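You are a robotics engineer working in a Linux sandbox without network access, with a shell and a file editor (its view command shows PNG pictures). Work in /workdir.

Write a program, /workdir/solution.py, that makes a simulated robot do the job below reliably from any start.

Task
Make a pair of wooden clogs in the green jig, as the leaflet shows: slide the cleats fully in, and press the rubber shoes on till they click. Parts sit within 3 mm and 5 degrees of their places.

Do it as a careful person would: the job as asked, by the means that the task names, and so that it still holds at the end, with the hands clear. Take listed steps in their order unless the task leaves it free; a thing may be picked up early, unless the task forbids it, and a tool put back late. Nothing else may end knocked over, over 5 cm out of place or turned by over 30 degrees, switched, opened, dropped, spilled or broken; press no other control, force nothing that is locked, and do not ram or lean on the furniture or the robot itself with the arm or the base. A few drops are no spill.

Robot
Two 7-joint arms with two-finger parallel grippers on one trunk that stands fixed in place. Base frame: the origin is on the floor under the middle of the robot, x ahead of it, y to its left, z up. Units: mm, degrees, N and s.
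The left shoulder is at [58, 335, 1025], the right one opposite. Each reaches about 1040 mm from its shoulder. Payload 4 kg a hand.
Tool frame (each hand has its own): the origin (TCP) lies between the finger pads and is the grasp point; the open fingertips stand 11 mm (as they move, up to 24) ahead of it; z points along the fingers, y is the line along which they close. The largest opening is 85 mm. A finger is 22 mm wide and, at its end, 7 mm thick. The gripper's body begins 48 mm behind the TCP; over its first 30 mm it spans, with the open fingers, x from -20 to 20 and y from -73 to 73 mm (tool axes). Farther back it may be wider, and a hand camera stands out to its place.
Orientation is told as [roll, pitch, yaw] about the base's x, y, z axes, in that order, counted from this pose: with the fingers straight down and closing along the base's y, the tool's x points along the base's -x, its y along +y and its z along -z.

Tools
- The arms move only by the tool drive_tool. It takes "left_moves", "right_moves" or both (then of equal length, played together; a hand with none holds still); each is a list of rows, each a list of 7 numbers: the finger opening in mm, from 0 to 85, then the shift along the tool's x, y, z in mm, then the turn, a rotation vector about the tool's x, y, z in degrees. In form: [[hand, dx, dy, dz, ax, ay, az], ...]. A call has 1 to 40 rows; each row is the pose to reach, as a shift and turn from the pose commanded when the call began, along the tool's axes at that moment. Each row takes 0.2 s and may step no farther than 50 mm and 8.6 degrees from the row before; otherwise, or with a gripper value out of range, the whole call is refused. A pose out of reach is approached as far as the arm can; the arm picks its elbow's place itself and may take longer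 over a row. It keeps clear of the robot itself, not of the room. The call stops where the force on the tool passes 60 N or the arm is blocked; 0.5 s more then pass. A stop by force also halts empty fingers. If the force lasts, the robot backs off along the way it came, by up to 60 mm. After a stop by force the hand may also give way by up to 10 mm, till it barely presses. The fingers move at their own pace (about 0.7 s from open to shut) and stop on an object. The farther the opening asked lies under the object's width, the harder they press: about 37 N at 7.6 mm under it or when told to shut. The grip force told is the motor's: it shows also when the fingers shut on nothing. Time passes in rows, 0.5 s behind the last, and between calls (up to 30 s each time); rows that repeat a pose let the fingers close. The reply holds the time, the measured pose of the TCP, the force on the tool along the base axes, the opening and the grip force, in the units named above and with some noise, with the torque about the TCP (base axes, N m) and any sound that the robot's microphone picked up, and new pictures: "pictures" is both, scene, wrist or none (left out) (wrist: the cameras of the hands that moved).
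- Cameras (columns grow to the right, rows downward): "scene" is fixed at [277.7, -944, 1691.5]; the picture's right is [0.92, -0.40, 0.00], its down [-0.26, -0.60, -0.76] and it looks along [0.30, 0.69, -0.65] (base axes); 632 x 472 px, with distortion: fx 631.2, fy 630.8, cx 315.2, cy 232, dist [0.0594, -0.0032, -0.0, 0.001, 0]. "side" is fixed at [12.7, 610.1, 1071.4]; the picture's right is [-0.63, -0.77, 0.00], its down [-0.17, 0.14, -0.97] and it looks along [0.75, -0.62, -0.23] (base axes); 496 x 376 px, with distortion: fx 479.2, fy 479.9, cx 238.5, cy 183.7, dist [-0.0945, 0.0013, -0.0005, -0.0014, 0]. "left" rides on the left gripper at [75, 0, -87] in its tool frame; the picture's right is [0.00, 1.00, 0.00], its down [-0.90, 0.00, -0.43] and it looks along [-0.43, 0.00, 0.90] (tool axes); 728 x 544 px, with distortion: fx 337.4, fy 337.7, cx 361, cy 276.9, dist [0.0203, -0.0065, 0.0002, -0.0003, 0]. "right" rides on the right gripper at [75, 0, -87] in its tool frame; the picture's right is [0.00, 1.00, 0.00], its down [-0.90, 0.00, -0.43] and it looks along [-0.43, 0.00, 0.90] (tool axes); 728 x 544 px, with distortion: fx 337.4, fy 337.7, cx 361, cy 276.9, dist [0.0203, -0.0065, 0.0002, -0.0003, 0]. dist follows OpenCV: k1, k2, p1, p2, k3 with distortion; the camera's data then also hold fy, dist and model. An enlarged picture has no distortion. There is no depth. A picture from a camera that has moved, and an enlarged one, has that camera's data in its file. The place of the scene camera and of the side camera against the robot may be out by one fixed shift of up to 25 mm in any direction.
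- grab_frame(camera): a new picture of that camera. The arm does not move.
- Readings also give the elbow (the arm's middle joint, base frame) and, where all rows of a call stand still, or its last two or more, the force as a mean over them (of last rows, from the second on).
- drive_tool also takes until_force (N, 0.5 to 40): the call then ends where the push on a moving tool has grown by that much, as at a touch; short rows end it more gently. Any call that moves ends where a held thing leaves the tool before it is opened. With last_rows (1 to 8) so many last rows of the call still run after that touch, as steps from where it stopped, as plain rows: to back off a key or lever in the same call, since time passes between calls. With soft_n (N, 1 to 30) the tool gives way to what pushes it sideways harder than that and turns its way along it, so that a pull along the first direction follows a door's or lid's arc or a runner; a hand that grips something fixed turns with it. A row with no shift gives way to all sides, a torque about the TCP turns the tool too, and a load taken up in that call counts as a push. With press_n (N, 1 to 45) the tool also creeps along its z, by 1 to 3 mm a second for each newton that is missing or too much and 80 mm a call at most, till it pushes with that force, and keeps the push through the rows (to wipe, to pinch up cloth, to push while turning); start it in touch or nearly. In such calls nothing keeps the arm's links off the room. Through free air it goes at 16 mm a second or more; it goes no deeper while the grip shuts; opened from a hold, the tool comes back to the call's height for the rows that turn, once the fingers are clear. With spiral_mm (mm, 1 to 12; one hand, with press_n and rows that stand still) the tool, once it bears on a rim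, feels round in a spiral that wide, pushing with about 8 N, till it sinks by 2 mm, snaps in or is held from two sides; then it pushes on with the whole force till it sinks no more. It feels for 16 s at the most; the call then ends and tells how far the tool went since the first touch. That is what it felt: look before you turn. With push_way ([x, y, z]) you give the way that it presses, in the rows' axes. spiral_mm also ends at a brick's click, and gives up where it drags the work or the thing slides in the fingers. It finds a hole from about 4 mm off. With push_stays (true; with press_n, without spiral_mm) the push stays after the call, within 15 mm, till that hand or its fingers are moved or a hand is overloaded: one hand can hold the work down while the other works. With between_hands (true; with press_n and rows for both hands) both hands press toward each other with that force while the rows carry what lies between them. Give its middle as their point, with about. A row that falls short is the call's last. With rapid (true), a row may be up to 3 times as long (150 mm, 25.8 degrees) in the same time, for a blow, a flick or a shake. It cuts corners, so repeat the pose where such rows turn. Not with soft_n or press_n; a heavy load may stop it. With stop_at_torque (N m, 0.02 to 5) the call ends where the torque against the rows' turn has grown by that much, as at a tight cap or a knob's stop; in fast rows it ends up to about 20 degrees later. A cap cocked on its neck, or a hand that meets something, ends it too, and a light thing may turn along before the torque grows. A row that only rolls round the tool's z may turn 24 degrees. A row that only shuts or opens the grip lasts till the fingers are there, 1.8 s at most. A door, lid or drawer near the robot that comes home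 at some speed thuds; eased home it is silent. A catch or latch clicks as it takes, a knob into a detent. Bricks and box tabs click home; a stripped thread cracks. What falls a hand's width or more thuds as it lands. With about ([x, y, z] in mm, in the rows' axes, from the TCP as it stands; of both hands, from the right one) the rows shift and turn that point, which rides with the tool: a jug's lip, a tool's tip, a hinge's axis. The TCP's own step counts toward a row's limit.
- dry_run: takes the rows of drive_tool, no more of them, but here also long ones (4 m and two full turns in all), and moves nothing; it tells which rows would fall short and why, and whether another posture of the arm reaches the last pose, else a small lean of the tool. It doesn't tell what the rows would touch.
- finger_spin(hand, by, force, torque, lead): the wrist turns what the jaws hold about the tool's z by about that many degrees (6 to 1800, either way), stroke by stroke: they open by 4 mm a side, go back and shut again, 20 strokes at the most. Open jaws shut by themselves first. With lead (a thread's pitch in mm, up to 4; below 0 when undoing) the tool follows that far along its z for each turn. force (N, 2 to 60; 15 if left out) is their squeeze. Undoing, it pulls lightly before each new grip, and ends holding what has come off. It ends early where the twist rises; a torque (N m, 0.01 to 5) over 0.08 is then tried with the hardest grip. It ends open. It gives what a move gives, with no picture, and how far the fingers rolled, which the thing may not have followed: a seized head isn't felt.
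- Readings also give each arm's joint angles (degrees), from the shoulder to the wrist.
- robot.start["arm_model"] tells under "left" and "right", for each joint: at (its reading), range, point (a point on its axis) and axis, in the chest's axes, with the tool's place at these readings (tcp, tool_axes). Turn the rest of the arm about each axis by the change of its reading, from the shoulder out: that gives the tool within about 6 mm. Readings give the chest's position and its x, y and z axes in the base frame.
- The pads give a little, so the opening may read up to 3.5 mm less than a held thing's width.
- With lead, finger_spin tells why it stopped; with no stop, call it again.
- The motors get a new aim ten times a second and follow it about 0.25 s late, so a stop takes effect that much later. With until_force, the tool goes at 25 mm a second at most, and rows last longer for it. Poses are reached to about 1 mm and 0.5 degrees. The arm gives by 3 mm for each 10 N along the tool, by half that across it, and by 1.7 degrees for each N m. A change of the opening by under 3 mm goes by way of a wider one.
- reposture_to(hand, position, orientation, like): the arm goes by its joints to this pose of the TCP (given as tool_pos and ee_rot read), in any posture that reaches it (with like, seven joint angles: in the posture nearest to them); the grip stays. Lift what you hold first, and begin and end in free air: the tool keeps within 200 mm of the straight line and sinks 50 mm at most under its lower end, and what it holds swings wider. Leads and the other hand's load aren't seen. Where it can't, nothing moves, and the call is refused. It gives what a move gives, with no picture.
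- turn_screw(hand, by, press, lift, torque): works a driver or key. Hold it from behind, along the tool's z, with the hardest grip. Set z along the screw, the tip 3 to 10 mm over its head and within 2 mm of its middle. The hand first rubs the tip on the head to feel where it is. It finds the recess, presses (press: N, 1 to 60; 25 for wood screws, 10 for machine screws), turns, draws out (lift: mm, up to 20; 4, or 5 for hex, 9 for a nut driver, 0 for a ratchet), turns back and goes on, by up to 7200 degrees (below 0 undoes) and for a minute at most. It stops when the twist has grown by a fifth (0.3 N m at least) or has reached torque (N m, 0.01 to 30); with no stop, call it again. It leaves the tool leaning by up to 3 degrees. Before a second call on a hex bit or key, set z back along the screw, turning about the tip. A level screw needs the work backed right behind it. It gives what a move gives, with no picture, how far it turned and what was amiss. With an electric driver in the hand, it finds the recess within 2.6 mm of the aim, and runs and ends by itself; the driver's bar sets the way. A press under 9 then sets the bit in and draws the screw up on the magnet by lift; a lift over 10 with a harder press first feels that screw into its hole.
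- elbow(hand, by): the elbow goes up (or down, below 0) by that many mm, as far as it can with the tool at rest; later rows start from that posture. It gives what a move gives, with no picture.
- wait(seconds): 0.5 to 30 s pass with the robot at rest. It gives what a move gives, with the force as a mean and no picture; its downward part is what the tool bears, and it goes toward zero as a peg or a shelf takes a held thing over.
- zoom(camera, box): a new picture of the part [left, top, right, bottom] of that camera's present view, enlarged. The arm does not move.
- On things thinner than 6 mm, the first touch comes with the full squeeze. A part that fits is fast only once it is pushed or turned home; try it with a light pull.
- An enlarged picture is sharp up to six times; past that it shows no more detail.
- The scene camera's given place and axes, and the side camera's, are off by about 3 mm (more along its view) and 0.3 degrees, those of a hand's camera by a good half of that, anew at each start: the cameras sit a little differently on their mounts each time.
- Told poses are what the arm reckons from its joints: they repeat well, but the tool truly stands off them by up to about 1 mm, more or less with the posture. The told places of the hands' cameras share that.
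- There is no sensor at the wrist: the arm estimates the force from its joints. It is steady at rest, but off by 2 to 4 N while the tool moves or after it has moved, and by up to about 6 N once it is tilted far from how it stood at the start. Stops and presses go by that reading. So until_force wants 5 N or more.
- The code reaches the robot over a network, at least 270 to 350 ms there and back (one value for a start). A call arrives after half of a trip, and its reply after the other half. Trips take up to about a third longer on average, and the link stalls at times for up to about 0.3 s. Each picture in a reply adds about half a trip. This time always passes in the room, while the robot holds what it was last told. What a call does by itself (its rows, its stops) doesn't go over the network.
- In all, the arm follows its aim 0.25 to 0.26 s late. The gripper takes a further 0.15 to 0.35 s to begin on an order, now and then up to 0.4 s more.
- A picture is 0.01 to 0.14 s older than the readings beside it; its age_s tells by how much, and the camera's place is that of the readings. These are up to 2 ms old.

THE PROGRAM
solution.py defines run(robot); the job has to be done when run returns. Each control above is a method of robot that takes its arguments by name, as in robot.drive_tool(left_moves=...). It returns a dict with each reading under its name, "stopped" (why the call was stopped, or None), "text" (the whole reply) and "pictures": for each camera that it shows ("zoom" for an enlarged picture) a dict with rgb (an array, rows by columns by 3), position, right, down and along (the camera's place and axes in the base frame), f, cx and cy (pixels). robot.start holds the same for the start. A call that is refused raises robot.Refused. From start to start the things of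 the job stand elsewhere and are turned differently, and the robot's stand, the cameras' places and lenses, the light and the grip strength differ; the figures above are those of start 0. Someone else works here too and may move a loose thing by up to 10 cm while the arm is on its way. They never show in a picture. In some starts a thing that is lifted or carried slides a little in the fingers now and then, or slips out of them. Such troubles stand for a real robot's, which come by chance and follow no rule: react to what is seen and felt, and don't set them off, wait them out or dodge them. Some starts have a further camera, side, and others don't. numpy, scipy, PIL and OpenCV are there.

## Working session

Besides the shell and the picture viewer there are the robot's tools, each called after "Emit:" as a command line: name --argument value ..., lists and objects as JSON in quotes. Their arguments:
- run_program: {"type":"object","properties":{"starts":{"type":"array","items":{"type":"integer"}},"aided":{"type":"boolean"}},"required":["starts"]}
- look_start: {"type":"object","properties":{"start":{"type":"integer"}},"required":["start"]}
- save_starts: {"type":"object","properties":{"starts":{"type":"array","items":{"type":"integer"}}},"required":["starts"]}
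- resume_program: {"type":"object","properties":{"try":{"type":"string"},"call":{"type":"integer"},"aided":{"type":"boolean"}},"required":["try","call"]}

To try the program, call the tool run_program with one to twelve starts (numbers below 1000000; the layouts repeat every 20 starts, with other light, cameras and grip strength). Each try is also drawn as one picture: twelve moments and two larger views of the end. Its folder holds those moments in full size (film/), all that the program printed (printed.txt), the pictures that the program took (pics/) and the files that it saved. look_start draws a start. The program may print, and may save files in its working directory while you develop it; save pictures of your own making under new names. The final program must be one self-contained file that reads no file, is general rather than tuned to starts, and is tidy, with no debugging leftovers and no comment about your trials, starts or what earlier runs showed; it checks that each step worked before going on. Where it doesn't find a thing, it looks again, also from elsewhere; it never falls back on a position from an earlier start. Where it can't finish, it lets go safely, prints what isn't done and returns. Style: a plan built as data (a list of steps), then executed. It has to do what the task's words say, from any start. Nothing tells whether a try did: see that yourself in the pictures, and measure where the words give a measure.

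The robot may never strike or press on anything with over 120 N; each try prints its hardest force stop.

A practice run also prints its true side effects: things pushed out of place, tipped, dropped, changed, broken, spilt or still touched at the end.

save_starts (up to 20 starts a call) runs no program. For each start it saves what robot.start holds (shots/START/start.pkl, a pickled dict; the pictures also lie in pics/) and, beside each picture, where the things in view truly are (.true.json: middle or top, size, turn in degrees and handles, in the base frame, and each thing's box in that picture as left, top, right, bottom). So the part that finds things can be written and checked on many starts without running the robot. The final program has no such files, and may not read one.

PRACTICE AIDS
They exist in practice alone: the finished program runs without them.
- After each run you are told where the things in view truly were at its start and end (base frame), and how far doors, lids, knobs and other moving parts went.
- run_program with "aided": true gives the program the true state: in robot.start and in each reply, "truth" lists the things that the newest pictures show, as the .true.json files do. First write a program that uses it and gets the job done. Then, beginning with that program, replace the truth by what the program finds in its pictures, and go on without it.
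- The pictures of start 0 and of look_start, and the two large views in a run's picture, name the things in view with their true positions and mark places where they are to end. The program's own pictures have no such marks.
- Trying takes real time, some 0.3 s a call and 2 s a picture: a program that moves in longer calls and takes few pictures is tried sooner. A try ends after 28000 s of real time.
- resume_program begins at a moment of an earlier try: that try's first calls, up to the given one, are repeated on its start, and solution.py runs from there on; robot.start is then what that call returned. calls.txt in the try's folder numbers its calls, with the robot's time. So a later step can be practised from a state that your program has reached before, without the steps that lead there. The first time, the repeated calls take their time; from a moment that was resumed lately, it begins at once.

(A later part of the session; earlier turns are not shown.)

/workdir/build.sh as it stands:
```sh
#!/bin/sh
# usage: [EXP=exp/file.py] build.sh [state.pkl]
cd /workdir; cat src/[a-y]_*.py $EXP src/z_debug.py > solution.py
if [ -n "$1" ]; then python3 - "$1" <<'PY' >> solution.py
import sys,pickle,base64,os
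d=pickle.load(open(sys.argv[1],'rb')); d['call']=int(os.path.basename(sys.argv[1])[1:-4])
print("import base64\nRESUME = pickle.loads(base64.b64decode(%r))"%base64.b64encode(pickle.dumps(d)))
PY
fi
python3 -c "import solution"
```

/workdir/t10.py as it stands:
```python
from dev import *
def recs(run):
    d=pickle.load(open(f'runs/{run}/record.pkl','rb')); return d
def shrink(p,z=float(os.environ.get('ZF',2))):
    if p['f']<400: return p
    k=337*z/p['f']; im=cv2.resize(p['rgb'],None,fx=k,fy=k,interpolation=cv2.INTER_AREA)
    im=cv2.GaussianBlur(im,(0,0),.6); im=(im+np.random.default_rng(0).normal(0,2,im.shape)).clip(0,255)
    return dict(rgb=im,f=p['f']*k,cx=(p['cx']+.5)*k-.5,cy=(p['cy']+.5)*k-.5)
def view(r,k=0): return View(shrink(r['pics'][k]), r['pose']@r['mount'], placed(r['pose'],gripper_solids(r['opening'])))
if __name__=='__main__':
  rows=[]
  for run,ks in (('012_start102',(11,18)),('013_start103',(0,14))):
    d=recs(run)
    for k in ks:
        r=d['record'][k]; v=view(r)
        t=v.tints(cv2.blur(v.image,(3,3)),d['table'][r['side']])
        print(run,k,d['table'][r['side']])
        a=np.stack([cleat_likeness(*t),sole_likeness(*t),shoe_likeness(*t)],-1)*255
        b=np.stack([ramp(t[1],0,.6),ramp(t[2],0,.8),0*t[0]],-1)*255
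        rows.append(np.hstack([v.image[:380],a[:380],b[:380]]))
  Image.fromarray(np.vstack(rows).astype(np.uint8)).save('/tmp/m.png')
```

```bash
cd /workdir && cat src/c_hand.py src/d_bench.py
```

```text
# ---------------------------------------------------------------- hands

TOOL_DOWN = turn(Y * 180)
CAMERA_AHEAD = turn(X * 180)
FREE = np.inf
AHEAD_OF_FINGERS = [182, 90, 546, 362]
OUTWARD = {"left": 1, "right": -1}


class Trouble(Exception):
    """Something went wrong that another attempt may put right."""


class Miss(Trouble):
    """The held part did not go into its place."""


class JigLost(Trouble):
    """The jig has to be looked for from above."""


def leaning(lean):
    """The tool's turn with its camera on the far side and the wrist leaning toward the robot."""
    return turn(-Y * lean) @ CAMERA_AHEAD


class Hand:
    """One arm with its gripper and camera.

    aim is the commanded pose and pose the measured one; load is a held part's pose in the tool frame.
    """

    def __init__(self, robot, side):
        self.robot, self.side, self.out = robot, side, OUTWARD[side]
        self.read(robot.start)
        self.aim, self.grip, self.mount = self.pose, FULLY_OPEN, CAMERA_MOUNT
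        self.load, self.clicked, self.table = None, False, None
        model = robot.start["arm_model"][side]
        chest = np.array(robot.start["chest axes"]).T
        joints = np.array(model["point"]) @ chest.T + robot.start["chest position"]
        self.shoulder = joints[1]
        self.arm_length = np.linalg.norm(joints[3] - joints[1]) + np.linalg.norm(joints[5] - joints[3])
        self.hand_length = np.linalg.norm(np.subtract(model["tcp"], model["point"][5]))
        self.roll_sign = np.sign(np.dot(model["axis"][6], model["tool_axes"][2]))

    def read(self, reply):
        self.pose = shift(*reply[f"{self.side}_tool_pos"])
        self.pose[:3, :3] = Rotation.from_euler("xyz", reply[f"{self.side}_ee_rot"], degrees=True).as_matrix()
        self.pose = self.pose @ TOOL_DOWN
        self.force = np.array(reply[f"{self.side}_wrist_force"])
        self.opening = reply[f"{self.side}_grip_width"]
        self.joints = reply[f"{self.side}_joint angles"]

    def stretch(self, pose):
        """How far the arm is stretched for this pose of the tool, as a share of its length."""
        return np.linalg.norm(apply(pose, -Z * self.hand_length) - self.shoulder) / self.arm_length

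    def can_take(self, pose):
        """Whether the arm is likely to reach this pose with its wrist above and its camera not turned back."""
        return pose[2, 2] < -0.4 and pose[1, 1] < 0.2 and max(self.stretch(pose), self.stretch(shift(z=70) @ pose)) < 0.94

    def can_follow(self, path):
        return "every row is in reach" in self.robot.dry_run(**self.rows(path))["text"]

    def rows(self, path):
        return {f"{self.side}_moves": [[self.grip, *map(float, to_step(inv(self.aim) @ pose))] for pose in path]}

    def play(self, path, **options):
        """Plays poses as rows. Returns whether they ran to their end."""
        for first in range(0, len(path), 40):
            part, origin, opening = path[first:first + 40], self.aim, self.opening
            reply = self.robot.drive_tool(**self.rows(part), pictures="none", **options)
            self.read(reply)
            self.clicked |= any("snap" in line or "click" in line
                                for line in reply["text"].splitlines() if line.startswith("heard"))
            if "on the row's line" in reply["text"]:
                passed = [between(a, b, k) for a, b in zip([origin, *part], part) for k in np.linspace(0, 1, 21)]
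                self.aim = min(passed, key=lambda pose: sum(gap(pose, self.pose)))
            else:
                self.aim = self.pose if reply["stopped"] else part[-1]
            if self.load is not None and ("left the tool" in reply["text"] or self.opening < opening - 4):
                self.load = None
                raise Trouble("the part slipped out of the fingers")
            if reply["stopped"]:
                return False
        return True

    def move(self, *goals, pace=35.0, rest=1, **options):
        """Goes through the goals in straight lines, at no more than pace mm a row."""
        path = []
        for a, b in zip([self.aim, *goals], goals):
            distance, angle = gap(a, b)
            count = max(1, int(np.ceil(1.2 * max(distance / pace, angle / 8.0))))
            shares = np.arange(1, count + 1) / count
            path += [between(a, b, k) for k in shares - 0.03 * np.sin(2 * np.pi * shares)]
        return self.play(path + path[-1:] * rest, **options)

    def nudge(self, offset, **options):
        """Shifts the aim along the base's axes."""
        return self.move(shift(*offset) @ self.aim, **options)

    def travel(self, *goals, slack=10.0, **options):
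        """A move through free air, after which the measured pose tells where the aim truly is."""
        arrived = self.move(*goals, **options)
        miss = max(gap(self.aim, self.pose))
        self.aim = between(self.aim, self.pose, 1.0 if miss > 2.5 else 0.25)
        if not arrived or miss > slack:
            raise Trouble(f"the {self.side} hand could not get where it was sent")

    def bring(self, *goals, **options):
        """Takes the held part through the goals, in free air."""
        self.travel(*(goal @ inv(self.load) for goal in goals), **options)

    def settle_on(self, goal, tolerance, tries=6):
        """Nudges the held part until it is within tolerance of the goal's axes: the joints stick a little."""
        for _ in range(tries):
            error = to_step(inv(goal) @ self.pose @ self.load)
            if (abs(error) < tolerance).all():
                break
            self.move(goal @ from_step(-0.7 * error * np.isfinite(tolerance)) @ inv(goal) @ self.aim)

    def relax(self):
        """Stops pressing: the aim goes back to where the tool is."""
        self.move(self.pose)

    def set_grip(self, opening):
        self.grip, self.load = float(np.clip(opening, 0, FULLY_OPEN)), None
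        self.play([self.aim])

    def face_camera_ahead(self):
        """Rolls the tool by half a turn, the way that takes the last joint toward its middle."""
        roll = to_step(inv(self.aim) @ CAMERA_AHEAD)[5]
        roll = min((roll, roll - np.sign(roll) * 360), key=lambda r: abs(self.joints[6] + self.roll_sign * r))
        self.play([self.aim @ turn(Z * roll * k / 9) for k in range(1, 6)])
        self.play([self.aim @ turn(Z * roll * k / 9) for k in range(1, 5)])

    def look(self, enlarged=False):
        if enlarged:
            picture = self.robot.zoom(camera=self.side, box=AHEAD_OF_FINGERS)["pictures"]["zoom"]
        else:
            picture = self.robot.grab_frame(camera=self.side)["pictures"][self.side]
        return View(picture, self.pose @ self.mount, placed(self.pose, gripper_solids(self.opening)), self.table)

    def calibrate(self):
        """Finds how the camera sits on its mount, from the open finger pads in its picture."""
        view = self.look()
        view.gripper = []
        pads = fit([view], PADS, self.pose, (3, 3, 3, 0.01, 0.01, 0.15), reaches=(10, 8, 5, 3, 2, 1.5))
        log('calibrate', pads.support, (inv(pads.pose) @ view.camera)[:3, 3])
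        if pads.good(0.8):
            self.mount = inv(pads.pose) @ view.camera
        return pads.good(0.8)


# ---------------------------------------------------------------- the parts, and ways to hold them

# width is what the fingers span, tip_height how high their tips take hold, carry_height how high
# the part travels, and slide how far out of its place it is still caught in it.
Kind = namedtuple("Kind", "name shape likeness width tip_height carry_height slide")
SOLES = Kind("sole", SOLE, sole_likeness, 55.6, 2.5, 57.0, 0.0)
CLEATS = Kind("cleat", CLEAT, cleat_likeness, 70.0, 16.0, 52.0, 68.0)
SHOES = Kind("shoe", SHOE, shoe_likeness, 76.0, 2.5, 82.0, 0.0)

# row is -1 for the groove nearer to the robot and 1 for the farther one. offer brings the held
# part to its place and lines it up; seat pushes it home.
Step = namedtuple("Step", "kind side row offer seat")
# The pose of a part, the tool's pose in its frame, and the width between the pads.
Hold = namedtuple("Hold", "part grip width")

BOARD_TOP, SHOE_DEPTH = 9.0, 7.8


def facing(part, like):
    """Of the two ways round that a part can be taken, the one nearer to a given pose."""
    return min((part, part @ turn(Z * 180)), key=lambda pose: gap(pose, like)[1])


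def working_holds(kind, part):
    """The holds in which a part can be fitted, the most upright first."""
    for lean in range(15, 46, 3):
        sine, cosine = np.sin(np.radians(lean)), np.cos(np.radians(lean))
        tip = kind.tip_height + 9 * sine
        middle = tip / 2 + kind.shape.half[2]
        grip = shift(z=middle) @ leaning(lean) @ shift(z=(middle - tip) / cosine - fingertip(kind.width))
        yield Hold(facing(part, np.eye(4)), grip, kind.width)


def any_holds(shape, part):
    """The holds in which a part can be lifted as it lies, the firmest first."""
    found = []
    for (middle, half), axis, sign in product(placed(part, shape.solids), range(3), (1, -1)):
        closing, width = sign * middle[:3, axis], 2 * half[axis]
        if width > FULLY_OPEN - 8 or abs(closing[2]) > 0.7:
            continue
        face = apply(middle, grid(*([0] if k == axis else np.arange(1 - half[k], half[k], 2) for k in range(3))))
        for lean, x, depth in product(range(-30, 61, 15), (0, -4, 4, -8, 8, -20, 20), (8, 4, 0, -4, -8)):
            tips = frame(middle[:3, 3], closing, -Z) @ turn(Y * lean) @ shift(x, 0, depth)
            local = apply(inv(tips), face)
            touched = face[(abs(local[..., 0]) < 10) & (local[..., 2] < -1.5)]
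            if len(touched) >= 10:
                lever = np.linalg.norm(touched.mean(0) - (part @ shape.middle)[:3, 3])
                found.append((min(len(touched), 50) - lever - abs(lean - 15) / 10,
                              Hold(part, inv(part) @ tips @ shift(z=-fingertip(width)), width)))
    return [hold for _, hold in sorted(found, key=lambda pair: -pair[0])]


def resting_poses(kind, spot):
    """Ways to set a part down near a spot: upright, else on its side with its top in reach, else on its back."""
    rolls = (0,) if kind is SOLES else (0, -90, 180)
    for roll, yaw, x, end in product(rolls, (0, 30, -30, 60, -60, 90, -90), (0, -50, 50), (0, 180)):
        lie = turn(Z * yaw) @ turn(Y * roll) @ turn(Z * end)
        yield spot @ shift(x, 0, abs(lie[2, :3]) @ kind.shape.half) @ lie @ inv(kind.shape.middle)


def way_out(tool):
    """The steepest way up that leads straight out from between the pads."""
    return frame(tool[:3, 3], tool[:3, 1], Z)[:3, 2]


def has_room(hold, obstacles, floor):
    """Whether the hand can come down to a hold and close without touching anything."""
    tool = hold.part @ hold.grip
    points = apply(tool, hand_points(hold.width))
    return points[:, 2].min() > floor + 0.5 and not any(
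        inside(points + lift * way_out(tool), obstacles, 1.0).any() for lift in (0, 8, 16, 30, 50))


# ---------------------------------------------------------------- the bench

class Bench:
    """The jig's pose and, for each finished step, its part's pose in the jig's frame."""

    def __init__(self):
        self.jig, self.fitted = None, {}

    def over_table(self, height):
        return self.jig[2, 3] + height

    def base(self, step):
        """The finished step whose part takes up this step's part."""
        kind, row = {"sole": (None, 0), "cleat": (SOLES, 0), "shoe": (CLEATS, step.row)}[step.kind.name]
        return next((done for done in self.fitted if done[:3] == (kind, step.side, row)), None)

    def place(self, step):
        """Where a step's part belongs, in the base frame."""
        if step.kind is SOLES:
            return self.jig @ shift(0, OUTWARD[step.side] * NEST_Y, PLATE_TOP)
        seat = (shift(step.row * GROOVE_X, 0, GROOVE_FLOOR) if step.kind is CLEATS
                else shift(z=CLEAT_HEIGHT - SHOE_DEPTH))
        return self.jig @ level(self.fitted[self.base(step)]) @ seat

    def offset(self, step, part):
        """How far a part is ahead, outward and above its place, and by what angle it is turned."""
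        place = self.place(step)
        return *((inv(place) @ part)[:3, 3] * (1, OUTWARD[step.side], 1)), gap(place, facing(part, place))[1]

    def is_caught(self, step, part):
        """Whether a part is so far in its place that it must not be lifted."""
        x, y, z, angle = self.offset(step, part)
        return abs(x) < 2.5 and -2.5 < y < 2.5 + step.kind.slide and abs(z) < 5 and angle < 6

    def accept(self, step, part, slack):
        """Counts the step as finished if its part is no more than slack short of its place."""
        x, y, z, angle = self.offset(step, part)
        log('ACCEPT?', np.array([x, y, z, angle]), slack)
        if abs(x) < 2.5 and -2.5 < y < slack and abs(z) < 3 and angle < 4:
            self.fitted[step] = inv(self.jig) @ facing(part, self.jig)
        return step in self.fitted

    def work(self, but=None):
        """The solids of the fitted parts, in the jig's frame."""
        return [solid for step, pose in self.fitted.items() if step != but
                for solid in placed(pose, step.kind.shape.solids)]

    def solids(self, but=None):
        """The solids of the jig and the fitted parts, in the base frame."""
        return placed(self.jig, JIG.solids + self.work(but))

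    def find_jig(self, view, solids):
        """Looks for the jig all over a picture. Returns whether it is found."""
        for centre in green_patches(view) if self.jig is None else [self.jig[:3, 3]]:
            for start in view.search(JIG, RUNWAY_TOP, centre, 230, jig_likeness, most=3):
                jig = fit([view], JIG, start, (20, 20, 20, 0.2, 0.2, 5), solids + placed(start, self.work()),
                          reaches=(10, 8, 5, 3, 2, 1.5))
                log('find jig', to_step(jig.pose), round(jig.support, 2), jig.count)
                if jig.good(0.72, 150):
                    self.jig = jig.pose
                    return True
        return False

    def track_jig(self, view, solids):
        """Measures the jig anew, as it stands loose on the table."""
        starts = around(level(self.jig), (0, -5, 5), (0, -5, 5), [0], [0], [0], (0, -3, 3))
        solids = solids + placed(self.jig, self.work())
        jig = best_fit(view, JIG, starts, (2, 2, 2, 0.15, 0.15, 0.5), 0.7, solids=solids, margin=1.0)
        log('  jig', to_step(jig.pose), round(jig.support, 2), jig.count)
        self.shown = [(JIG, jig.pose, solids, 1.0)]  # debug
        if not jig.good(0.55, 40):
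            show(view, self.shown, 'jiglost')
            raise JigLost("the jig is not where it was")
        self.jig = jig.pose

    def measure(self, view, step, pose, solids=(), spread=(2, 2, 2, 1, 1, 2)):
        """Fits a step's part in the jig."""
        part = fit([view], step.kind.shape, pose, spread, [*solids, *self.solids(but=step)], margin=-0.3)
        log('  measure', step.kind.name, to_step(inv(self.jig) @ part.pose), round(part.support, 2), part.count)
        self.shown.append((step.kind.shape, part.pose, [*solids, *self.solids(but=step)], -0.3))  # debug
        return part
```

```bash
cd /workdir && cat src/e_fitter.py
```

```text
# ---------------------------------------------------------------- the work of one hand

ATTEMPTS = 12
SAFE_HEIGHT = 125.0
# After each miss the part is offered a little off the measured place, this far ahead.
BIASES = (0, 0.7, -0.7, 0, 1.4, -1.4)
# Where to look, as ahead and outward: from these points of the base frame for the jig, and at these
# points of the jig's frame for parts that have gone astray.
JIG_VIEWS = [(580, 30), (580, 200), (500, 60), (660, 60), (580, -80)]
SEARCH_SPOTS = [(0, 190), (0, 40), (-60, 330), (90, 260), (-90, 130)]


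class Fitter:
    """Fits the parts of one clog with one hand.

    source is where the held part came from, spare the spot that the sole has left free on the board,
    span the width that the fingers last closed for, and snag what they last ran into.
    """

    def __init__(self, robot, side, bench):
        self.hand, self.bench = Hand(robot, side), bench
        self.source, self.spare, self.span, self.snag = None, None, 0.0, []

    # ---- looking

    def find_jig(self, carried=()):
        hand = self.hand
        for ahead, outward in JIG_VIEWS:
            hand.travel(at_height(hand.aim, max(hand.aim[2, 3], 900)),
                        shift(ahead, hand.out * outward, 1000) @ leaning(25), rest=2)
            if hand.mount is CAMERA_MOUNT and not hand.calibrate():
                continue
            view = hand.look()
            if self.bench.find_jig(view, placed(hand.pose, carried)):
                if hand.table is None:
                    hand.table = table_colour(view, self.bench.jig)
                return
        raise Trouble("the jig is not in sight")

    def detect(self, kind, centre, radius):
        """The loose parts of a kind that a new picture shows standing near the centre, the surest first."""
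        view, height = self.hand.look(), 2 * kind.shape.half[2]
        starts = view.search(kind.shape, height - 0.5, centre, radius, kind.likeness, most=10)
        fits = [fit([view], kind.shape, start, (5, 5, 2, 0.3, 0.3, 5)) for start in starts]
        taken, found = self.bench.solids(), []
        for part in sorted(fits, key=lambda part: -part.support):
            top = apply(part.pose, list(product((-4, 0, 4), range(-24, 25, 8), [height])))
            top = top[view.shows(top)]
            if (part.good(0.72, 50) and len(top) and self.is_own(part.pose)
                    and kind.likeness(view, view.colours(view.project(top)[None])).mean() > 0.5
                    and not inside(top - Z * height / 2, taken, 2).any()):
                found.append(level(part.pose))
                taken += placed(part.pose, kind.shape.solids)
        log('detect', kind.name, [(*to_step(f.pose)[[0, 1, 2, 5]].round(1).tolist(), float(round(f.support, 2)), f.count, any(gap(f.pose, p)[0] < .01 for p in found)) for f in fits if f.support > 0.65])
        show(view, [(kind.shape, p) for p in found], 'det')
        return found

    def is_own(self, part):
        """Whether a part lies on the jig or on this hand's side of it."""
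        return self.hand.out * (inv(self.bench.jig) @ part)[1, 3] > -JIG.half[1]

    def views_of(self, target, distance, enlarged=False):
        """Pictures of a point from three sides."""
        hand, views = self.hand, []
        for sway, least_lean in ((25, 5), (0, 45), (-25, 5)):
            poses = [shift(*target) @ turn(X * sway) @ leaning(lean) @ shift(z=-distance)
                     for lean in range(least_lean, 56, 5)]
            hand.travel(self.lifted(hand.aim), next(filter(hand.can_take, poses), poses[-1]), rest=2, slack=FREE)
            views.append(hand.look(enlarged))
        return views

    def survey(self, kind):
        """The poses of this side's loose parts of a kind, however they lie, and the solids of all else."""
        bench, parts, others = self.bench, [], []
        wanted = sum(step[:2] == (kind, self.hand.side) and step not in bench.fitted for step in PLAN)
        self.hand.grip = FULLY_OPEN
        for ahead, outward in SEARCH_SPOTS:
            centre = apply(bench.jig, (ahead, self.hand.out * outward, 0))
            views = self.views_of(centre + 20 * Z, 280)
            if (ahead, outward) == SEARCH_SPOTS[0]:
                bench.track_jig(views[1], [])
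            for other in (SOLES, CLEATS, SHOES):
                if other is not kind:
                    for pose in find_lying(views, other.shape, other.likeness, centre, 220, bench.solids() + others, 3):
                        others += placed(pose, other.shape.solids)
            known = bench.solids() + others + [solid for part in parts for solid in placed(part, kind.shape.solids)]
            rough = find_lying(views, kind.shape, kind.likeness, centre, 220, known, 5)
            for v in views: show(v, [(kind.shape, p, known, -0.3) for p in rough], 'survey', 1)  # debug
            for middle in [(pose @ kind.shape.middle)[:3, 3] for pose in filter(self.is_own, rough)]:
                close = self.views_of(middle, 150, enlarged=True)
                for part in find_lying(close, kind.shape, kind.likeness, np.r_[middle[:2], centre[2]],
                                       kind.shape.half.max() + 15, known, 2):
                    parts.append(level(part) if tilt(part) < 3.5 else part)
                    for v in close: show(v, [(kind.shape, part, known, -0.3)], 'close', 1)  # debug
                    known += placed(part, kind.shape.solids)
            if len(parts) >= wanted:
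                break
        return sorted(parts, key=lambda part: gap(part, bench.jig)[0]), bench.solids() + others + self.snag

    def observe(self, step, resting=False):
        """Measures the held part, the jig and the part that it goes on, all in one picture."""
        hand, bench, shape = self.hand, self.bench, step.kind.shape
        view, base = hand.look(), bench.base(step)

        def in_hand(pitches, spread):
            slides = around(hand.pose @ hand.load @ shape.middle, (0, -4, 4, -8, 8), [0], (0, -3, 4, -8), [0], pitches, [0])
            return best_fit(view, shape, [pose @ inv(shape.middle) for pose in slides], (3, 0.5, 3, 0.3, spread, 0.3),
                            0.8, margin=-1.2, reaches=(7, 5, 3, 2, 2, 1.5))

        # A part slides in the fingers more readily than it turns in them, and a small turn is hard to see.
        held = in_hand([0], 0.05)
        log('  in hand', to_step(inv(hand.pose @ hand.load) @ held.pose), round(held.support, 2), held.count)
        if not held.good(0.7):
            turned = in_hand(range(-24, 25, 6), 0.5)
            log('  turned?', to_step(inv(hand.pose @ hand.load) @ turned.pose), round(turned.support, 2), turned.count)
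            held = turned if turned.support > held.support + 0.2 else held
        if not held.good(0.55):
            show(view, [(shape, held.pose, [], -1.2)], 'badhold')
            raise Trouble(f"the {step.kind.name} does not sit well in the fingers")
        solids = placed(held.pose, shape.solids)
        bench.track_jig(view, solids)
        if base:
            under = bench.measure(view, base, bench.jig @ level(bench.fitted[base]), solids, (1, 1, 0.3, 0.1, 0.1, 0.5))
            if under.good():
                bench.fitted[base] = inv(bench.jig) @ under.pose
        if resting:
            held = fit([view], shape, at_height(held.pose, bench.place(step)[2, 3]), (1, 0.5, 0.03, 0.3, 0.3, 0.3),
                       margin=-1.2, reaches=(3, 2, 1.5))
            log('  resting', to_step(inv(hand.pose @ hand.load) @ held.pose), round(held.support, 2), held.count)
        hand.load = inv(hand.pose) @ held.pose
        show(view, [(shape, held.pose, [], -1.2), *bench.shown], 'observe')

    # ---- taking and leaving parts

    def lifted(self, tool):
        return at_height(tool, max(tool[2, 3], self.bench.over_table(SAFE_HEIGHT)))

    def park(self):
        """Takes the hand to where it is clear of the work and overlooks its parts board."""
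        hand = self.hand
        goal = shift(*self.bench.jig[:3, 3] + (-125, hand.out * 290, 255)) @ leaning(25)
        if max(gap(hand.aim, goal)) > 5:
            hand.travel(self.lifted(hand.aim), goal, rest=2)

    def reachable_holds(self, step, part):
        return [hold for hold in working_holds(step.kind, part)
                if all(self.hand.can_take(pose @ hold.grip) for pose in (hold.part, self.bench.place(step)))]

    def fetch(self, step):
        """Takes a part from the board, looking again on the way in case it has been moved."""
        hand, kind = self.hand, step.kind
        self.park()
        hand.grip = min(FULLY_OPEN, kind.width + 24)
        seen = self.detect(kind, np.r_[hand.pose[:2, 3] + (100, 0), self.bench.over_table(BOARD_TOP)], 240)
        for height in (130, 45, 45, 45):
            holds = self.reachable_holds(step, seen[0]) if seen else []
            if not holds:
                break
            hold = holds[0]
            hand.travel(shift(z=height) @ hold.part @ hold.grip, rest=2)
            seen = sorted((facing(part, hold.part) for part in self.detect(kind, hold.part[:3, 3], 160)),
                          key=lambda part: gap(part, hold.part)[0])
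            if seen and height < 50 and max(gap(seen[0], hold.part)) < 8:
                self.source = seen[0]
                return self.take(kind, hold._replace(part=seen[0]))
        raise Trouble(f"no {kind.name} stands ready on the board")

    def take(self, kind, hold):
        """Comes down on a part from just above and closes on it."""
        hand, goal, self.span = self.hand, hold.part @ hold.grip, hold.width
        hand.move(shift(*22 * way_out(goal)) @ goal, goal, pace=5, until_force=8)
        if (hand.pose - goal)[:3, 3] @ way_out(goal) > 4:
            self.snag = placed(hand.pose @ shift(z=fingertip(hand.opening)),
                               [box(-6, 6, j * hand.opening / 2, j * (hand.opening / 2 + 7), 0, 3) for j in (-1, 1)])
            raise Trouble(f"the fingers met something on their way to the {kind.name}")
        hand.set_grip(0)
        log('take', hand.opening, hold.width, to_step(inv(goal) @ hand.pose), 'lean', round(tilt(goal @ CAMERA_AHEAD)))
        if abs(hand.opening - hold.width) > 3.5:
            raise Trouble(f"the fingers missed the {kind.name}")
        # The pads centre the part and square it up; only its place in their plane is left.
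        hand.load = from_step(to_step(inv(hand.pose) @ goal) * (1, 0, 1, 0, 1, 0)) @ inv(hold.grip)
        self.snag = []
        if self.spare is None:
            self.spare = at_height(level(hold.part), self.bench.over_table(BOARD_TOP))

    def way_to(self, hold):
        """The tool's poses on the way down to a hold, from a safe height to just above it."""
        goal = hold.part @ hold.grip
        above = shift(*45 * way_out(goal)) @ goal
        return [self.lifted(above), above]

    def reach_for(self, kind, hold):
        self.hand.grip = min(FULLY_OPEN, hold.width + FINGER_ROOM)
        self.hand.travel(self.lifted(self.hand.aim), *self.way_to(hold), rest=2)
        self.take(kind, hold)

    def lift_out(self, hold):
        self.source = hold.part
        self.hand.travel(*self.way_to(hold)[::-1], pace=15)

    def carry(self, kind, goal):
        """Lifts the held part and brings it over the goal."""
        now, low = self.hand.aim @ self.hand.load, self.bench.over_table(kind.carry_height)
        high = max(now[2, 3], low)
        self.hand.bring(at_height(now, high), at_height(goal, high), at_height(goal, low), pace=25, rest=2)

    def set_down(self, pose):
        hand = self.hand
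        hand.travel(self.lifted(hand.aim), *self.way_to(Hold(pose, inv(hand.load), self.span)), pace=25)
        hand.move(shift(z=15) @ pose @ inv(hand.load), shift(z=-8) @ pose @ inv(hand.load), pace=4, until_force=6)
        log('set down', to_step(inv(pose) @ hand.pose @ hand.load), hand.force)
        hand.relax()
        self.release()

    def release(self):
        hand = self.hand
        hand.set_grip(max(hand.opening, self.span) + 6.5)
        hand.travel(shift(*45 * way_out(hand.aim)) @ hand.aim, rest=2)

    def set_right(self, kind, part, obstacles, floor):
        """Moves a part to the spare spot, turning it as far upright as the hand can. Returns whether it could."""
        hand, own = self.hand, placed(part, kind.shape.solids)
        holds = [hold for hold in any_holds(kind.shape, part)
                 if hand.can_take(part @ hold.grip) and has_room(hold, obstacles + own, floor)]
        log('set right', len(holds), 'holds')
        for goal in resting_poses(kind, self.spare) if self.spare is not None else ():
            if inside(samples(placed(goal, kind.shape.solids), most=20), obstacles, 8).any():
                continue
            fitting = (hold for hold in holds if hand.can_take(goal @ hold.grip)
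                       and has_room(hold._replace(part=goal), obstacles, self.spare[2, 3] + 1))
            hold = next(fitting, None)
            if hold and hand.can_follow([*self.way_to(hold), part @ hold.grip, *self.way_to(hold)[::-1],
                                         *self.way_to(hold._replace(part=goal)), goal @ hold.grip]):
                log('plan', 'pick z', (part @ hold.grip)[:3, 2], 'y', (part @ hold.grip)[:3, 1], 'width', hold.width, 'put z', (goal @ hold.grip)[:3, 2], 'top', goal[:3, 2], goal[:3, 3])
                self.reach_for(kind, hold)
                self.lift_out(hold)
                self.set_down(goal)
                return True
        return False

    def retrieve(self, step):
        """After a mishap, finds a hold for the step. Parts that cannot be taken as they lie are set right first."""
        bench, kind = self.bench, step.kind
        for _ in range(6):
            parts, solids = self.survey(kind)
            usable = []
            for part in parts:
                holds = self.reachable_holds(step, part)
                if holds and bench.is_caught(step, part):
                    return holds[0]
                obstacles = solids + [solid for other in parts if other is not part
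                                      for solid in placed(other, kind.shape.solids)]
                floor = min(samples(placed(part, kind.shape.solids))[:, 2].min(), bench.over_table(BOARD_TOP))
                holds = [hold for hold in holds if tilt(part) < 35 and has_room(hold, obstacles, floor)]
                log('retrieve', to_step(part), round(tilt(part)), len(holds), 'floor', round(floor, 1))
                usable += holds
                if not holds and self.set_right(kind, part, obstacles, floor):
                    break
            else:
                if usable:
                    return usable[0]
                break
        raise Trouble(f"no {kind.name} is in sight that the hand can take")

    # ---- the three operations, each begun with the part in the fingers

    def near(self, step, x=0.0, y=0.0, z=0.0):
        """The pose this far ahead, outward and above a part's place."""
        return self.bench.place(step) @ shift(x, self.hand.out * y, z)

    def offset(self, step):
        """How far the held part is ahead, outward and above its place."""
        return np.array(self.bench.offset(step, self.hand.pose @ self.hand.load)[:3])

    def push(self, step, goal, **options):
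        """Aims the held part at this far outward of its place. Returns how far outward it then is."""
        hand = self.hand
        aimed = self.bench.offset(step, hand.aim @ hand.load)[1]
        hand.nudge(self.bench.place(step)[:3, 1] * hand.out * (goal - aimed), **options)
        log('push', goal, self.offset(step), hand.force)
        return self.offset(step)[1]

    def offer_sole(self, step, bias):
        """Lowers the sole beside the tall centre stops, to just over the low ones."""
        self.carry(SOLES, self.near(step, 0, 2))
        self.observe(step)
        self.hand.bring(self.near(step, bias, 2, 27), self.near(step, bias, 2, 14), pace=5, until_force=8)
        self.hand.settle_on(self.near(step, bias, 2, 14), (0.35, 1, 1, 0.5, 0.5, 0.4))

    def lay_sole(self, step):
        """Eases the sole up to the centre stops and sets it down."""
        self.push(step, -0.5)
        self.hand.nudge(-17 * Z, pace=3, until_force=8)
        log('down', self.offset(step), self.hand.force)
        self.hand.relax()
        if self.offset(step)[2] > 3:
            raise Miss("the sole rests on a stop")

    def offer_cleat(self, step, bias):
        """Sets the cleat on the runway, lines it up with the groove, and starts it into it."""
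        hand = self.hand
        self.carry(CLEATS, self.near(step, 0, 75))
        self.observe(step)
        hand.bring(self.near(step, bias, 74, 3.5), pace=6)
        hand.settle_on(self.near(step, bias, 74, 3.5), (0.6, 1, 1, 0.4, 0.6, 0.4))
        hand.nudge(-6.5 * Z, pace=2)
        log('down', self.offset(step), hand.force)
        hand.move(at_height(hand.aim, hand.pose[2, 3] - 1))
        self.observe(step, resting=True)
        hand.settle_on(self.near(step, bias, 74), (0.3, 1.2, FREE, FREE, FREE, 0.6))
        log('ready', self.offset(step), hand.force)
        # The jig stands loose, so the pushes are kept short and light: a cleat that lags has jammed.
        if not all(self.push(step, goal, pace=4) < goal + 3 for goal in (65, 57)):
            self.push(step, 76, pace=5)
            raise Miss("the cleat does not enter its groove")

    def slide_cleat(self, step):
        """Slides the cleat up to the centre stop, and leaves a light push on it for letting go."""
        near_stop = any(self.push(step, 4, pace=4, until_force=6) < 8 for _ in range(3))
        if not (near_stop and any(self.push(step, goal, pace=3) < 1.0 for goal in (-4, -6, -8))):
            self.push(step, 76, pace=5)
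            raise Miss("the cleat jams in its groove")
        self.hand.move(self.hand.pose @ shift(y=2 * self.hand.out))

    def offer_shoe(self, step, bias):
        """Lines the shoe up just over its cleat."""
        self.carry(SHOES, self.near(step, -22))
        self.observe(step)
        self.hand.bring(self.near(step, bias, 0, 18), self.near(step, bias, 0, 11), pace=8)
        self.hand.settle_on(self.near(step, bias, 0, 11), (0.4, 0.4, 1, 0.6, 0.6, 0.5))
        log('ready', self.offset(step), self.hand.force)

    def press_shoe(self, step):
        """Presses the shoe down, harder and harder, until it clicks."""
        hand = self.hand
        hand.clicked = False
        hand.nudge(-(self.offset(step)[2] + 2) * Z, pace=2)
        log('press', self.offset(step), hand.force, hand.clicked)
        for _ in range(4):
            # The aim gives way sideways, so that the push stays upright.
            hand.nudge(np.r_[0.5 * hand.force[:2] - 1.5 * self.bench.jig[:2, 0], -7], pace=2)
            log('press', self.offset(step), hand.force, hand.clicked)
            if hand.clicked or self.offset(step)[2] > SHOE_DEPTH - 2.5:
                break
        seated = hand.clicked or self.offset(step)[2] < 1.5
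        hand.relax()
        if not seated:
            raise Miss("the shoe does not go over its cleat")

    # ---- a whole step

    def check(self, step, slack):
        """Sees whether the part that was just let go sits in its place."""
        bench, view = self.bench, self.hand.look()
        bench.track_jig(view, placed(bench.place(step), step.kind.shape.solids))
        part = bench.measure(view, step, bench.place(step))
        show(view, bench.shown, 'check')
        if not (part.good(0.6) and bench.accept(step, part.pose, slack)):
            raise Trouble(f"the {step.kind.name} does not sit in its place")

    def let_go(self):
        """Leaves the hand empty and open, and whatever it held where it came from."""
        if self.hand.load is not None:
            self.set_down(self.source)
        elif self.hand.grip == 0:
            self.release()

    def do(self, step):
        """Carries a step out, trying again after each trouble."""
        hand, bench, trouble, misses, seatings = self.hand, self.bench, None, 0, 0
        for _ in range(ATTEMPTS):
            try:
                if isinstance(trouble, JigLost):
                    self.find_jig([] if hand.load is None else placed(hand.load, step.kind.shape.solids))
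                elif trouble and not (isinstance(trouble, Miss) and misses % 3):
                    self.let_go()
                caught = False
                if not trouble:
                    self.fetch(step)
                elif hand.load is None:
                    hold = self.retrieve(step)
                    caught = bench.is_caught(step, hold.part)
                    if caught and seatings and bench.accept(step, hold.part, slack(seatings)):
                        return
                    self.reach_for(step.kind, hold)
                    if not caught:
                        self.lift_out(hold)
                if not caught:
                    step.offer(self, step, BIASES[misses % len(BIASES)])
                step.seat(self, step)
                seatings += 1
                self.release()
                return self.check(step, slack(seatings))
            except Trouble as error:
                trouble, misses = error, misses + isinstance(error, Miss)
                print(f"{describe(step)}: {trouble}")
                log('TROUBLE', trouble)
        raise trouble


def slack(seatings):
    """How far short of its place a part may read. One that has been pushed home again and again is given more."""
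    return min(0.8 + 0.6 * seatings, 2.5)


# ---------------------------------------------------------------- the plan

LAY = Fitter.offer_sole, Fitter.lay_sole
SLIDE = Fitter.offer_cleat, Fitter.slide_cleat
PRESS = Fitter.offer_shoe, Fitter.press_shoe

PLAN = [
    Step(SOLES, "right", 0, *LAY),
    Step(SOLES, "left", 0, *LAY),
    Step(CLEATS, "left", -1, *SLIDE),
    Step(CLEATS, "left", 1, *SLIDE),
    Step(CLEATS, "right", -1, *SLIDE),
    Step(CLEATS, "right", 1, *SLIDE),
    Step(SHOES, "right", -1, *PRESS),
    Step(SHOES, "right", 1, *PRESS),
    Step(SHOES, "left", -1, *PRESS),
    Step(SHOES, "left", 1, *PRESS),
]


def describe(step):
    return " ".join(filter(None, (step.side, ("near", "", "far")[step.row + 1], step.kind.name)))


def prepare(fitters):
    """Turns the hands into their working posture; each then finds the jig for itself."""
    for fitter in fitters:
        fitter.hand.face_camera_ahead()
        fitter.hand.travel(shift(550, fitter.hand.out * 300, 1000) @ leaning(25))
    for fitter in fitters:
        fitter.find_jig()
        fitter.park()


def run(robot):
    bench = Bench()
    fitters = {side: Fitter(robot, side, bench) for side in OUTWARD}
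    try:
        prepare(fitters.values())
        for step in PLAN:
            fitters[step.side].do(step)
            fitters[step.side].park()
    except (Trouble, robot.Refused) as trouble:
        print(f"Giving up: {trouble}")
        for fitter in fitters.values() if bench.jig is not None else ():
            with suppress(Trouble, robot.Refused):
                fitter.let_go()
                fitter.park()
    undone = [describe(step) for step in PLAN if step not in bench.fitted]
    print("Not done: " + ", ".join(undone) if undone else "Both clogs are finished.")
```

```bash
cd /workdir && cat src/z_debug.py dev.py; cat t12.py; ls runs exp
```

```text
import pickle
from PIL import Image
np.set_printoptions(precision=2, suppress=True, linewidth=200)
_n = [0, 0]
def log(*a): print(f'[{_n[1]}]', *a, flush=True)
def show(view, items, name, scale=2):
    im = cv2.resize(view.image.astype(np.uint8), None, fx=scale, fy=scale, interpolation=cv2.INTER_CUBIC)
    for shape, pose, *rest in items:
        P, uv, n = view.edge_points(shape, pose, *rest)
        if not len(P): continue
        off, found = view.nearest_edges(uv, n, 1.5)
        for u, ok in zip(uv, found & (abs(off) < .8)):
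            cv2.circle(im, tuple(((u + .5) * scale - .5).round().astype(int)), 1, (0, 0, 255) if ok else (255, 0, 0), -1)
    _n[0] += 1
    Image.fromarray(im).save(f'v{_n[1]:03d}_{_n[0]:02d}_{name}.jpg', quality=88)
class Spy:
    def __init__(s, robot): s.Refused = robot.Refused; s.r = robot; s.start = robot.start; s.f = open('trace.txt', 'w'); s.truth = None
    def __getattr__(s, name):
        def call(**k):
            r = getattr(s.r, name)(**k); _n[1] += 1
            if r.get('truth'):
                odd = [(t['name'].split()[-1], t['centre'], t['yaw'], t['tilt']) for t in r['truth'] if t['name'].split()[-1] in ('sole', 'cleat', 'shoe')]
                if name == 'zoom' and odd != s.truth: log('TRUTH', odd); s.truth = odd
            if name == 'dry_run': log('dry', r['text'][:300])
            if name == 'drive_tool':
                h = 'left' if 'left_moves' in k else 'right'
                extra = [l for l in r['text'].split('\n') if not l.startswith(('left_', 'right_', 'chest', 'time_s', 'truth')) and 'joints allow' not in l]
                print(_n[1], r['time_s'], h, len(k[h + '_moves']), r[h + '_tool_pos'], r[h + '_ee_rot'], 'F', r[h + '_wrist_force'], 'M', r[h + '_moment'], r[h + '_grip_width'], r[h + '_finger_force'], r[h + '_joint angles'], extra, file=s.f, flush=True)
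                if extra and not all('as much as was asked' in e for e in extra): log('NOTE', extra)
            return r
        return call
_look = Hand.look
def look(self, enlarged=False):
    v = _look(self, enlarged)
    pickle.dump(dict(camera=v.camera, gripper=v.gripper, pose=self.pose, opening=self.opening, side=self.side, focal=v.focal, centre=v.centre, dist=v.distortion, table=v.table, load=self.load,
                     jig=_fitters[0].bench.jig, fitted={PLAN.index(s): p for s, p in _fitters[0].bench.fitted.items()}), open(f'c{_n[1]:03d}.pkl', 'wb'))
    return v
Hand.look = look
RESUME = None
_do, _prepare, _fitters = Fitter.do, prepare, []
def do(self, step):
    if step in self.bench.fitted: return
    log('=====', describe(step))
    pickle.dump(dict(jig=self.bench.jig, hands={f.hand.side: {k: getattr(f.hand, k) for k in ('table', 'mount', 'aim', 'grip')} for f in _fitters},
                     fitters={f.hand.side: dict(source=f.source, spare=f.spare) for f in _fitters},
                     fitted={PLAN.index(s): p for s, p in self.bench.fitted.items()}, start={k: _start[0][k] for k in ('arm_model', 'chest axes', 'chest position')}), open(f's{_n[1]:03d}.pkl', 'wb'))
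    _do(self, step)
def prepare(fitters):
    _fitters.extend(fitters)
    if not RESUME: return _prepare(fitters)
    for f in fitters:
        f.bench.jig, f.bench.fitted = RESUME['jig'], {PLAN[i]: p for i, p in RESUME['fitted'].items()}
        vars(f.hand).update(RESUME['hands'][f.hand.side]); vars(f).update(RESUME['fitters'][f.hand.side])
Fitter.do = do
_run = run
_start = []
def run(robot):
    spy = Spy(robot)
    if RESUME:
        spy.start = {**RESUME['start'], **spy.start}; _n[1] = RESUME['call']
    _start.append(spy.start)
    _run(spy)
import pickle,json,os,sys,glob
from PIL import Image
for f in sorted(glob.glob('/workdir/src/[a-y]_*.py')): exec(compile(open(f).read(),f,'exec'))
np.set_printoptions(precision=2,suppress=True,linewidth=200)
def draw(view,items,scale=2):
    im=cv2.resize(view.image.astype(np.uint8),None,fx=scale,fy=scale,interpolation=cv2.INTER_CUBIC)
    for shape,pose,*rest in items:
        P,uv,n=view.edge_points(shape,pose,*rest)
        if not len(uv): continue
        off,found=view.nearest_edges(uv,n,1.5)
        for u,ok in zip(uv,found&(abs(off)<.8)): cv2.circle(im,tuple(((u+.5)*scale-.5).round().astype(int)),1,(0,0,255) if ok else (255,0,0),-1)
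    return im
def views(run):
    cs=sorted(glob.glob(f'/workdir/runs/{run}/c[0-9]*.pkl')); ps=[p for p in sorted(glob.glob(f'/workdir/runs/{run}/pics/*.png')) if not os.path.basename(p).startswith('000')]
    out={}
    for c,p in zip(cs,ps):
        d=pickle.load(open(c,'rb'))
        pic=dict(rgb=np.array(Image.open(p).convert('RGB')),f=d['focal'][0],fy=d['focal'][1],cx=d['centre'][0],cy=d['centre'][1],dist=d['dist'])
        v=View(pic,d['camera'],d['gripper'],d.get('table')); v.d=d; out[int(os.path.basename(c)[1:-4])]=v
    return out

def log(*a): print('   .',*a) if os.environ.get('V') else None
def show(*a): pass
from t10 import *
import time
def hull(views, likeness, centre, radius, solids, step=3.0):
    span = np.arange(-radius, radius + 1, step)
    points = (grid(span, span, np.arange(2, 90, step)) + centre).reshape(-1, 3)
    pixels = [view.project(points) for view in views]
    alike = []
    for view, at in zip(views, pixels):
        m = likeness(view, cv2.blur(view.image, (3, 3))) > 0.5
        col, row = np.clip(at.round().astype(int), 0, view.size - 1).T
        alike.append(m[row, col] & view.in_frame(at))
    alike = np.array(alike)
    keep = alike.sum(0) >= 2
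    points, alike = points[keep], alike[:, keep]
    shown = np.array([view.shows(points, solids) for view in views])
    return points[((alike & shown).sum(0) >= 2) & ~(shown & ~alike).any(0)]

def rods(points, length, radius, most=4):
    random, found = np.random.default_rng(0), []
    def within(middle, way):
        along = dot(points - middle, way)
        return (abs(along) < length / 2) & (dot(points - middle, points - middle) - along ** 2 < radius ** 2)
    while len(points) > 60 and len(found) < most:
        best = None
        for a in points[random.integers(len(points), size=150)]:
            near = points[np.linalg.norm(points - a, axis=1) < length * 0.55]
            for _ in range(2):
                middle = near.mean(0)
                way = np.linalg.eigh((near - middle).T @ (near - middle))[1][:, 2]
                member = within(middle, way); near = points[member]
                if not len(near): break
            if best is None or member.sum() > best[2].sum(): best = middle, way, member
        if best[2].sum() < 60: break
        found.append((best[0], best[1], best[2].sum()))
        points = points[~best[2]]
    return found
KD = dict(sole=(SOLES, 0, 170, 38), cleat=(CLEATS, 1, 72, 19), shoe=(SHOES, 1, 78, 14))
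def lies(views, kind, axis, middle, way, solids, scale=1):
    mid = shift(z=kind.height / 2)
    side = unit(np.cross(Z, way)); R = np.c_[way, side, np.cross(way, side)]
    if axis: R = R @ turn(Z * 90)[:3, :3]
    P = shift(*middle); P[:3, :3] = R
    ax = np.eye(3)[axis]
    def refine(start):
        joint = fit(views, kind.shape, start, (8, 8, 8, 15, 15, 15), solids, -0.3, np.array((9, 7, 5, 4, 3, 2)) * scale)
        fs = [fit([v], kind.shape, joint.pose, (.7, .7, .7, 1, 1, 1), solids, -0.3, (2 * scale, 1.5 * scale, 1.5)) for v in views]
        n = sum(f.count for f in fs)
        return Fit(joint.pose, sum(f.support * f.count for f in fs) / max(n, 1), n, sum(f.evidence for f in fs))
    rolls = (0, -25, 25) if kind is SOLES else range(0, 180, 30)
    fits = [refine(P @ turn(ax * r) @ inv(mid)) for r in rolls]
    b = max(fits, key=lambda f: f.evidence)
    if kind is not SOLES:
        fits += [refine(b.pose @ mid @ turn(ax * r) @ inv(mid)) for r in (0, 90, 180, 270)]
    return fits
def desc(kind, f):
    p = f.pose @ shift(z=kind.height / 2)
    return f'{p[:3,3]} top {p[:3,2]} sup {f.support:.2f} n {f.count} ev {f.evidence}'
if __name__=='__main__':
  zoom=int(sys.argv[2]) if len(sys.argv)>2 else 0
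  for run in sys.argv[1].split(','):
    d = recs(run); J = d['jig']
    solids = placed(J, JIG.solids) + [s for i, p in d['fitted'].items() for s in placed(J @ p, PLAN[i].kind.shape.solids)]
    groups = {}
    for r in d['record']: groups.setdefault((r['side'], r['name']), []).append(r)
    for (side, name), rs in groups.items():
        if len(rs) < 3: continue
        survey = name == 'survey'
        if zoom and survey: continue
        vs = [view(r, zoom) for r in rs[:3]]
        if zoom:
            for v, r in zip(vs, rs): v.brightness = view(r).brightness
        print('==', run, side, name, len(vs))
        out = []
        for nm, (kind, axis, L, R) in KD.items():
            if not survey and nm not in name: continue
            t0 = time.time()
            pts = hull(vs, lambda v, c: kind.likeness(*v.tints(c, d['table'][side])), np.r_[rs[0]['target'][:2], J[2, 3]], 210 if survey else L * .8, solids)
            for m, w, n in rods(pts, L, R, 4 if survey else 1):
                fs = lies(vs, kind, axis, m, w, solids, 1.6 if zoom else 1)
                b = max(fs, key=lambda f: f.evidence)
                print('  ', nm, m, w, n, '->', desc(kind, b), [int(f.evidence) for f in fs])
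                out.append((kind.shape, b.pose, solids, -0.3))
            print('   t', round(time.time() - t0, 1), len(pts))
        if survey: print([ (t['name'][-5:], t['centre'], t['tilt']) for t in rs[0]['truth'] if t['name'][-4:] in ('sole','leat','shoe')])
exp:
e1.py

runs:
002_start7
003_start7
004_start7
006_start7
007_start7
008_start7
009_start7
010_start100
010_start101
010_start102
010_start103
011_start102
012_start102
013_start103
```

```bash
cd /workdir && ./build.sh && wc -l solution.py
```

```text
1378 solution.py
```

Emit:
run_program --starts '[100]'

```text
start 100: the program ran to its end; ended at 565 s after 261 calls; force stops 0; side effects: none; picture: runs/014_start100/film.png
truly, at the start (base frame, mm): clog sole middle [737.0, 325.0, 757.0], turned -87.0 degrees; dovetailed cleat middle [648.0, 212.0, 765.0], turned -87.0 degrees; dovetailed cleat middle [711.0, 215.0, 765.0], turned -87.0 degrees; clog sole middle [710.0, -370.0, 757.0], turned -83.0 degrees; dovetailed cleat middle [603.0, -274.0, 765.0], turned -83.0 degrees; dovetailed cleat middle [665.0, -266.0, 765.0], turned -83.0 degrees; rubber shoe middle [774.0, 219.0, 755.0], turned -87.0 degrees; rubber shoe middle [837.0, 222.0, 755.0], turned -87.0 degrees; rubber shoe middle [728.0, -259.0, 755.0], turned -83.0 degrees; rubber shoe middle [790.0, -252.0, 755.0], turned -83.0 degrees; clog jig middle [707.0, -20.0, 763.0], turned -90.0 degrees; parts board middle [703.0, -312.0, 744.0], turned -83.0 degrees
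truly, at the end (base frame, mm): clog sole middle [707.0, 27.0, 772.0], turned -90.0 degrees; dovetailed cleat middle [753.0, 27.0, 790.0], turned -90.0 degrees; dovetailed cleat middle [662.0, 27.0, 790.0], turned -90.0 degrees; clog sole middle [707.0, -67.0, 772.0], turned -90.0 degrees; dovetailed cleat middle [753.0, -67.0, 790.0], turned -90.0 degrees; dovetailed cleat middle [661.0, -67.0, 790.0], turned -90.0 degrees; rubber shoe middle [662.0, 27.0, 805.0], turned -90.0 degrees; rubber shoe middle [753.0, 27.0, 805.0], turned -90.0 degrees; rubber shoe middle [661.0, -67.0, 805.0], turned -90.0 degrees; rubber shoe middle [753.0, -67.0, 805.0], turned -90.0 degrees; parts board middle [703.0, -312.0, 744.0], turned -83.0 degrees; parts board middle [740.0, 267.0, 744.0], turned -87.0 degrees; clog jig middle [707.0, -20.0, 763.0], turned -90.0 degrees
] 0.88 180
[215] ready [ 0.13  0.26 10.42] [ 0.1 -3.2  0.3]
[216] press [0.24 0.24 0.02] [ 0.1 -2.6  2.9] False
[217] NOTE ['heard: snap']
[217] press [-0.25  0.28 -0.97] [-1.1 -3.1  9.2] True
[221]   jig [706.81 -20.56 738.64  -0.12   0.03  -0.07] 0.9 204
[221]   measure shoe [ 46.36 -47.08  57.74   0.06  -1.62  -0.08] 1.0 141
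[221] ACCEPT? [ 0.22  0.05 -1.24  1.64] 1.4
[222] ===== left near shoe
[223] detect shoe [(836.2, 223.3, 747.9, 3.1, 0.97, 146, True), (773.1, 219.9, 748.5, 3.3, 1.0, 146, True), (837.4, 209.9, 747.0, 3.1, 0.67, 146, False), (773.4, 226.0, 747.3, 3.3, 0.69, 146, False)]
[225] detect shoe [(773.5, 219.3, 747.7, 3.3, 1.0, 104, True), (835.9, 222.7, 748.8, 3.1, 1.0, 104, True), (836.8, 203.8, 750.0, 3.0, 0.71, 104, False)]
[227] detect shoe [(835.7, 222.4, 748.1, 3.1, 0.88, 104, True), (773.2, 218.9, 747.8, 3.3, 0.99, 141, True), (836.3, 209.7, 748.4, 3.0, 0.65, 104, False)]
[229] take 75.5 76.0 [ 0.2   0.46 -0.31 -0.14 -0.1   0.16] lean 15
[231]   in hand [-0.1   0.18 -0.38  0.   -0.01 -0.06] 0.81 141
[231]   jig [706.67 -20.08 738.25   0.18  -0.02  -0.09] 0.89 164
[231]   measure cleat [-45.59  47.14  34.99  -0.01  -0.     0.16] 0.87 180
[237] ready [-0.21 -0.16 11.45] [ 0.7  0.6 -0.3]
[238] NOTE ['heard: snap']
[238] press [-0.35 -0.17 -1.35] [-1.1  1.3  3.4] True
[239] press [-0.48 -0.36 -1.63] [ 0.2  1.5 11.9] True
[243]   jig [706.4  -20.11 738.     0.11   0.04  -0.03] 0.86 314
[243]   measure shoe [-45.56  47.05  58.18  -0.02  -1.1    0.09] 1.0 141
[243] ACCEPT? [ 0.03 -0.09 -1.01  1.1 ] 1.4
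[244] ===== left far shoe
[245] detect shoe [(837.1, 223.0, 747.4, 3.1, 0.94, 146, True), (475.4, 190.3, 748.5, -0.3, 0.68, 142, False)]
[247] detect shoe [(836.1, 222.8, 747.7, 3.3, 1.0, 104, True), (837.1, 201.9, 746.2, 3.2, 0.7, 104, False)]
[249] detect shoe [(836.4, 222.5, 747.6, 3.2, 1.0, 104, True)]
[251] take 75.5 76.0 [ 0.38  0.25 -0.45 -0.31  0.2   0.04] lean 21
[253]   in hand [-0.02  0.1   0.28 -0.    0.   -0.06] 0.86 141
[253]   jig [706.46 -20.07 738.32   0.14   0.05  -0.08] 0.88 214
[253]   measure cleat [46.66 47.09 35.02  0.   -0.01  0.21] 0.87 180
[254] ready [-0.1  -0.38 11.05] [-1.1  0.4  0.3]
[255] press [ 0.24 -0.74 -0.14] [-0.7  0.7  4.4] False
[256] NOTE ['heard: snap']
[256] press [-0.12 -0.17 -1.32] [0.1 0.1 8.4] True
[260]   jig [706.52 -20.33 738.37   0.17  -0.     0.  ] 0.96 189
[260]   measure shoe [46.2  47.1  58.03 -0.03 -0.99 -0.1 ] 1.0 104
[260] ACCEPT? [-0.46  0.01 -1.19  1.04] 1.4
Both clogs are finished.
```

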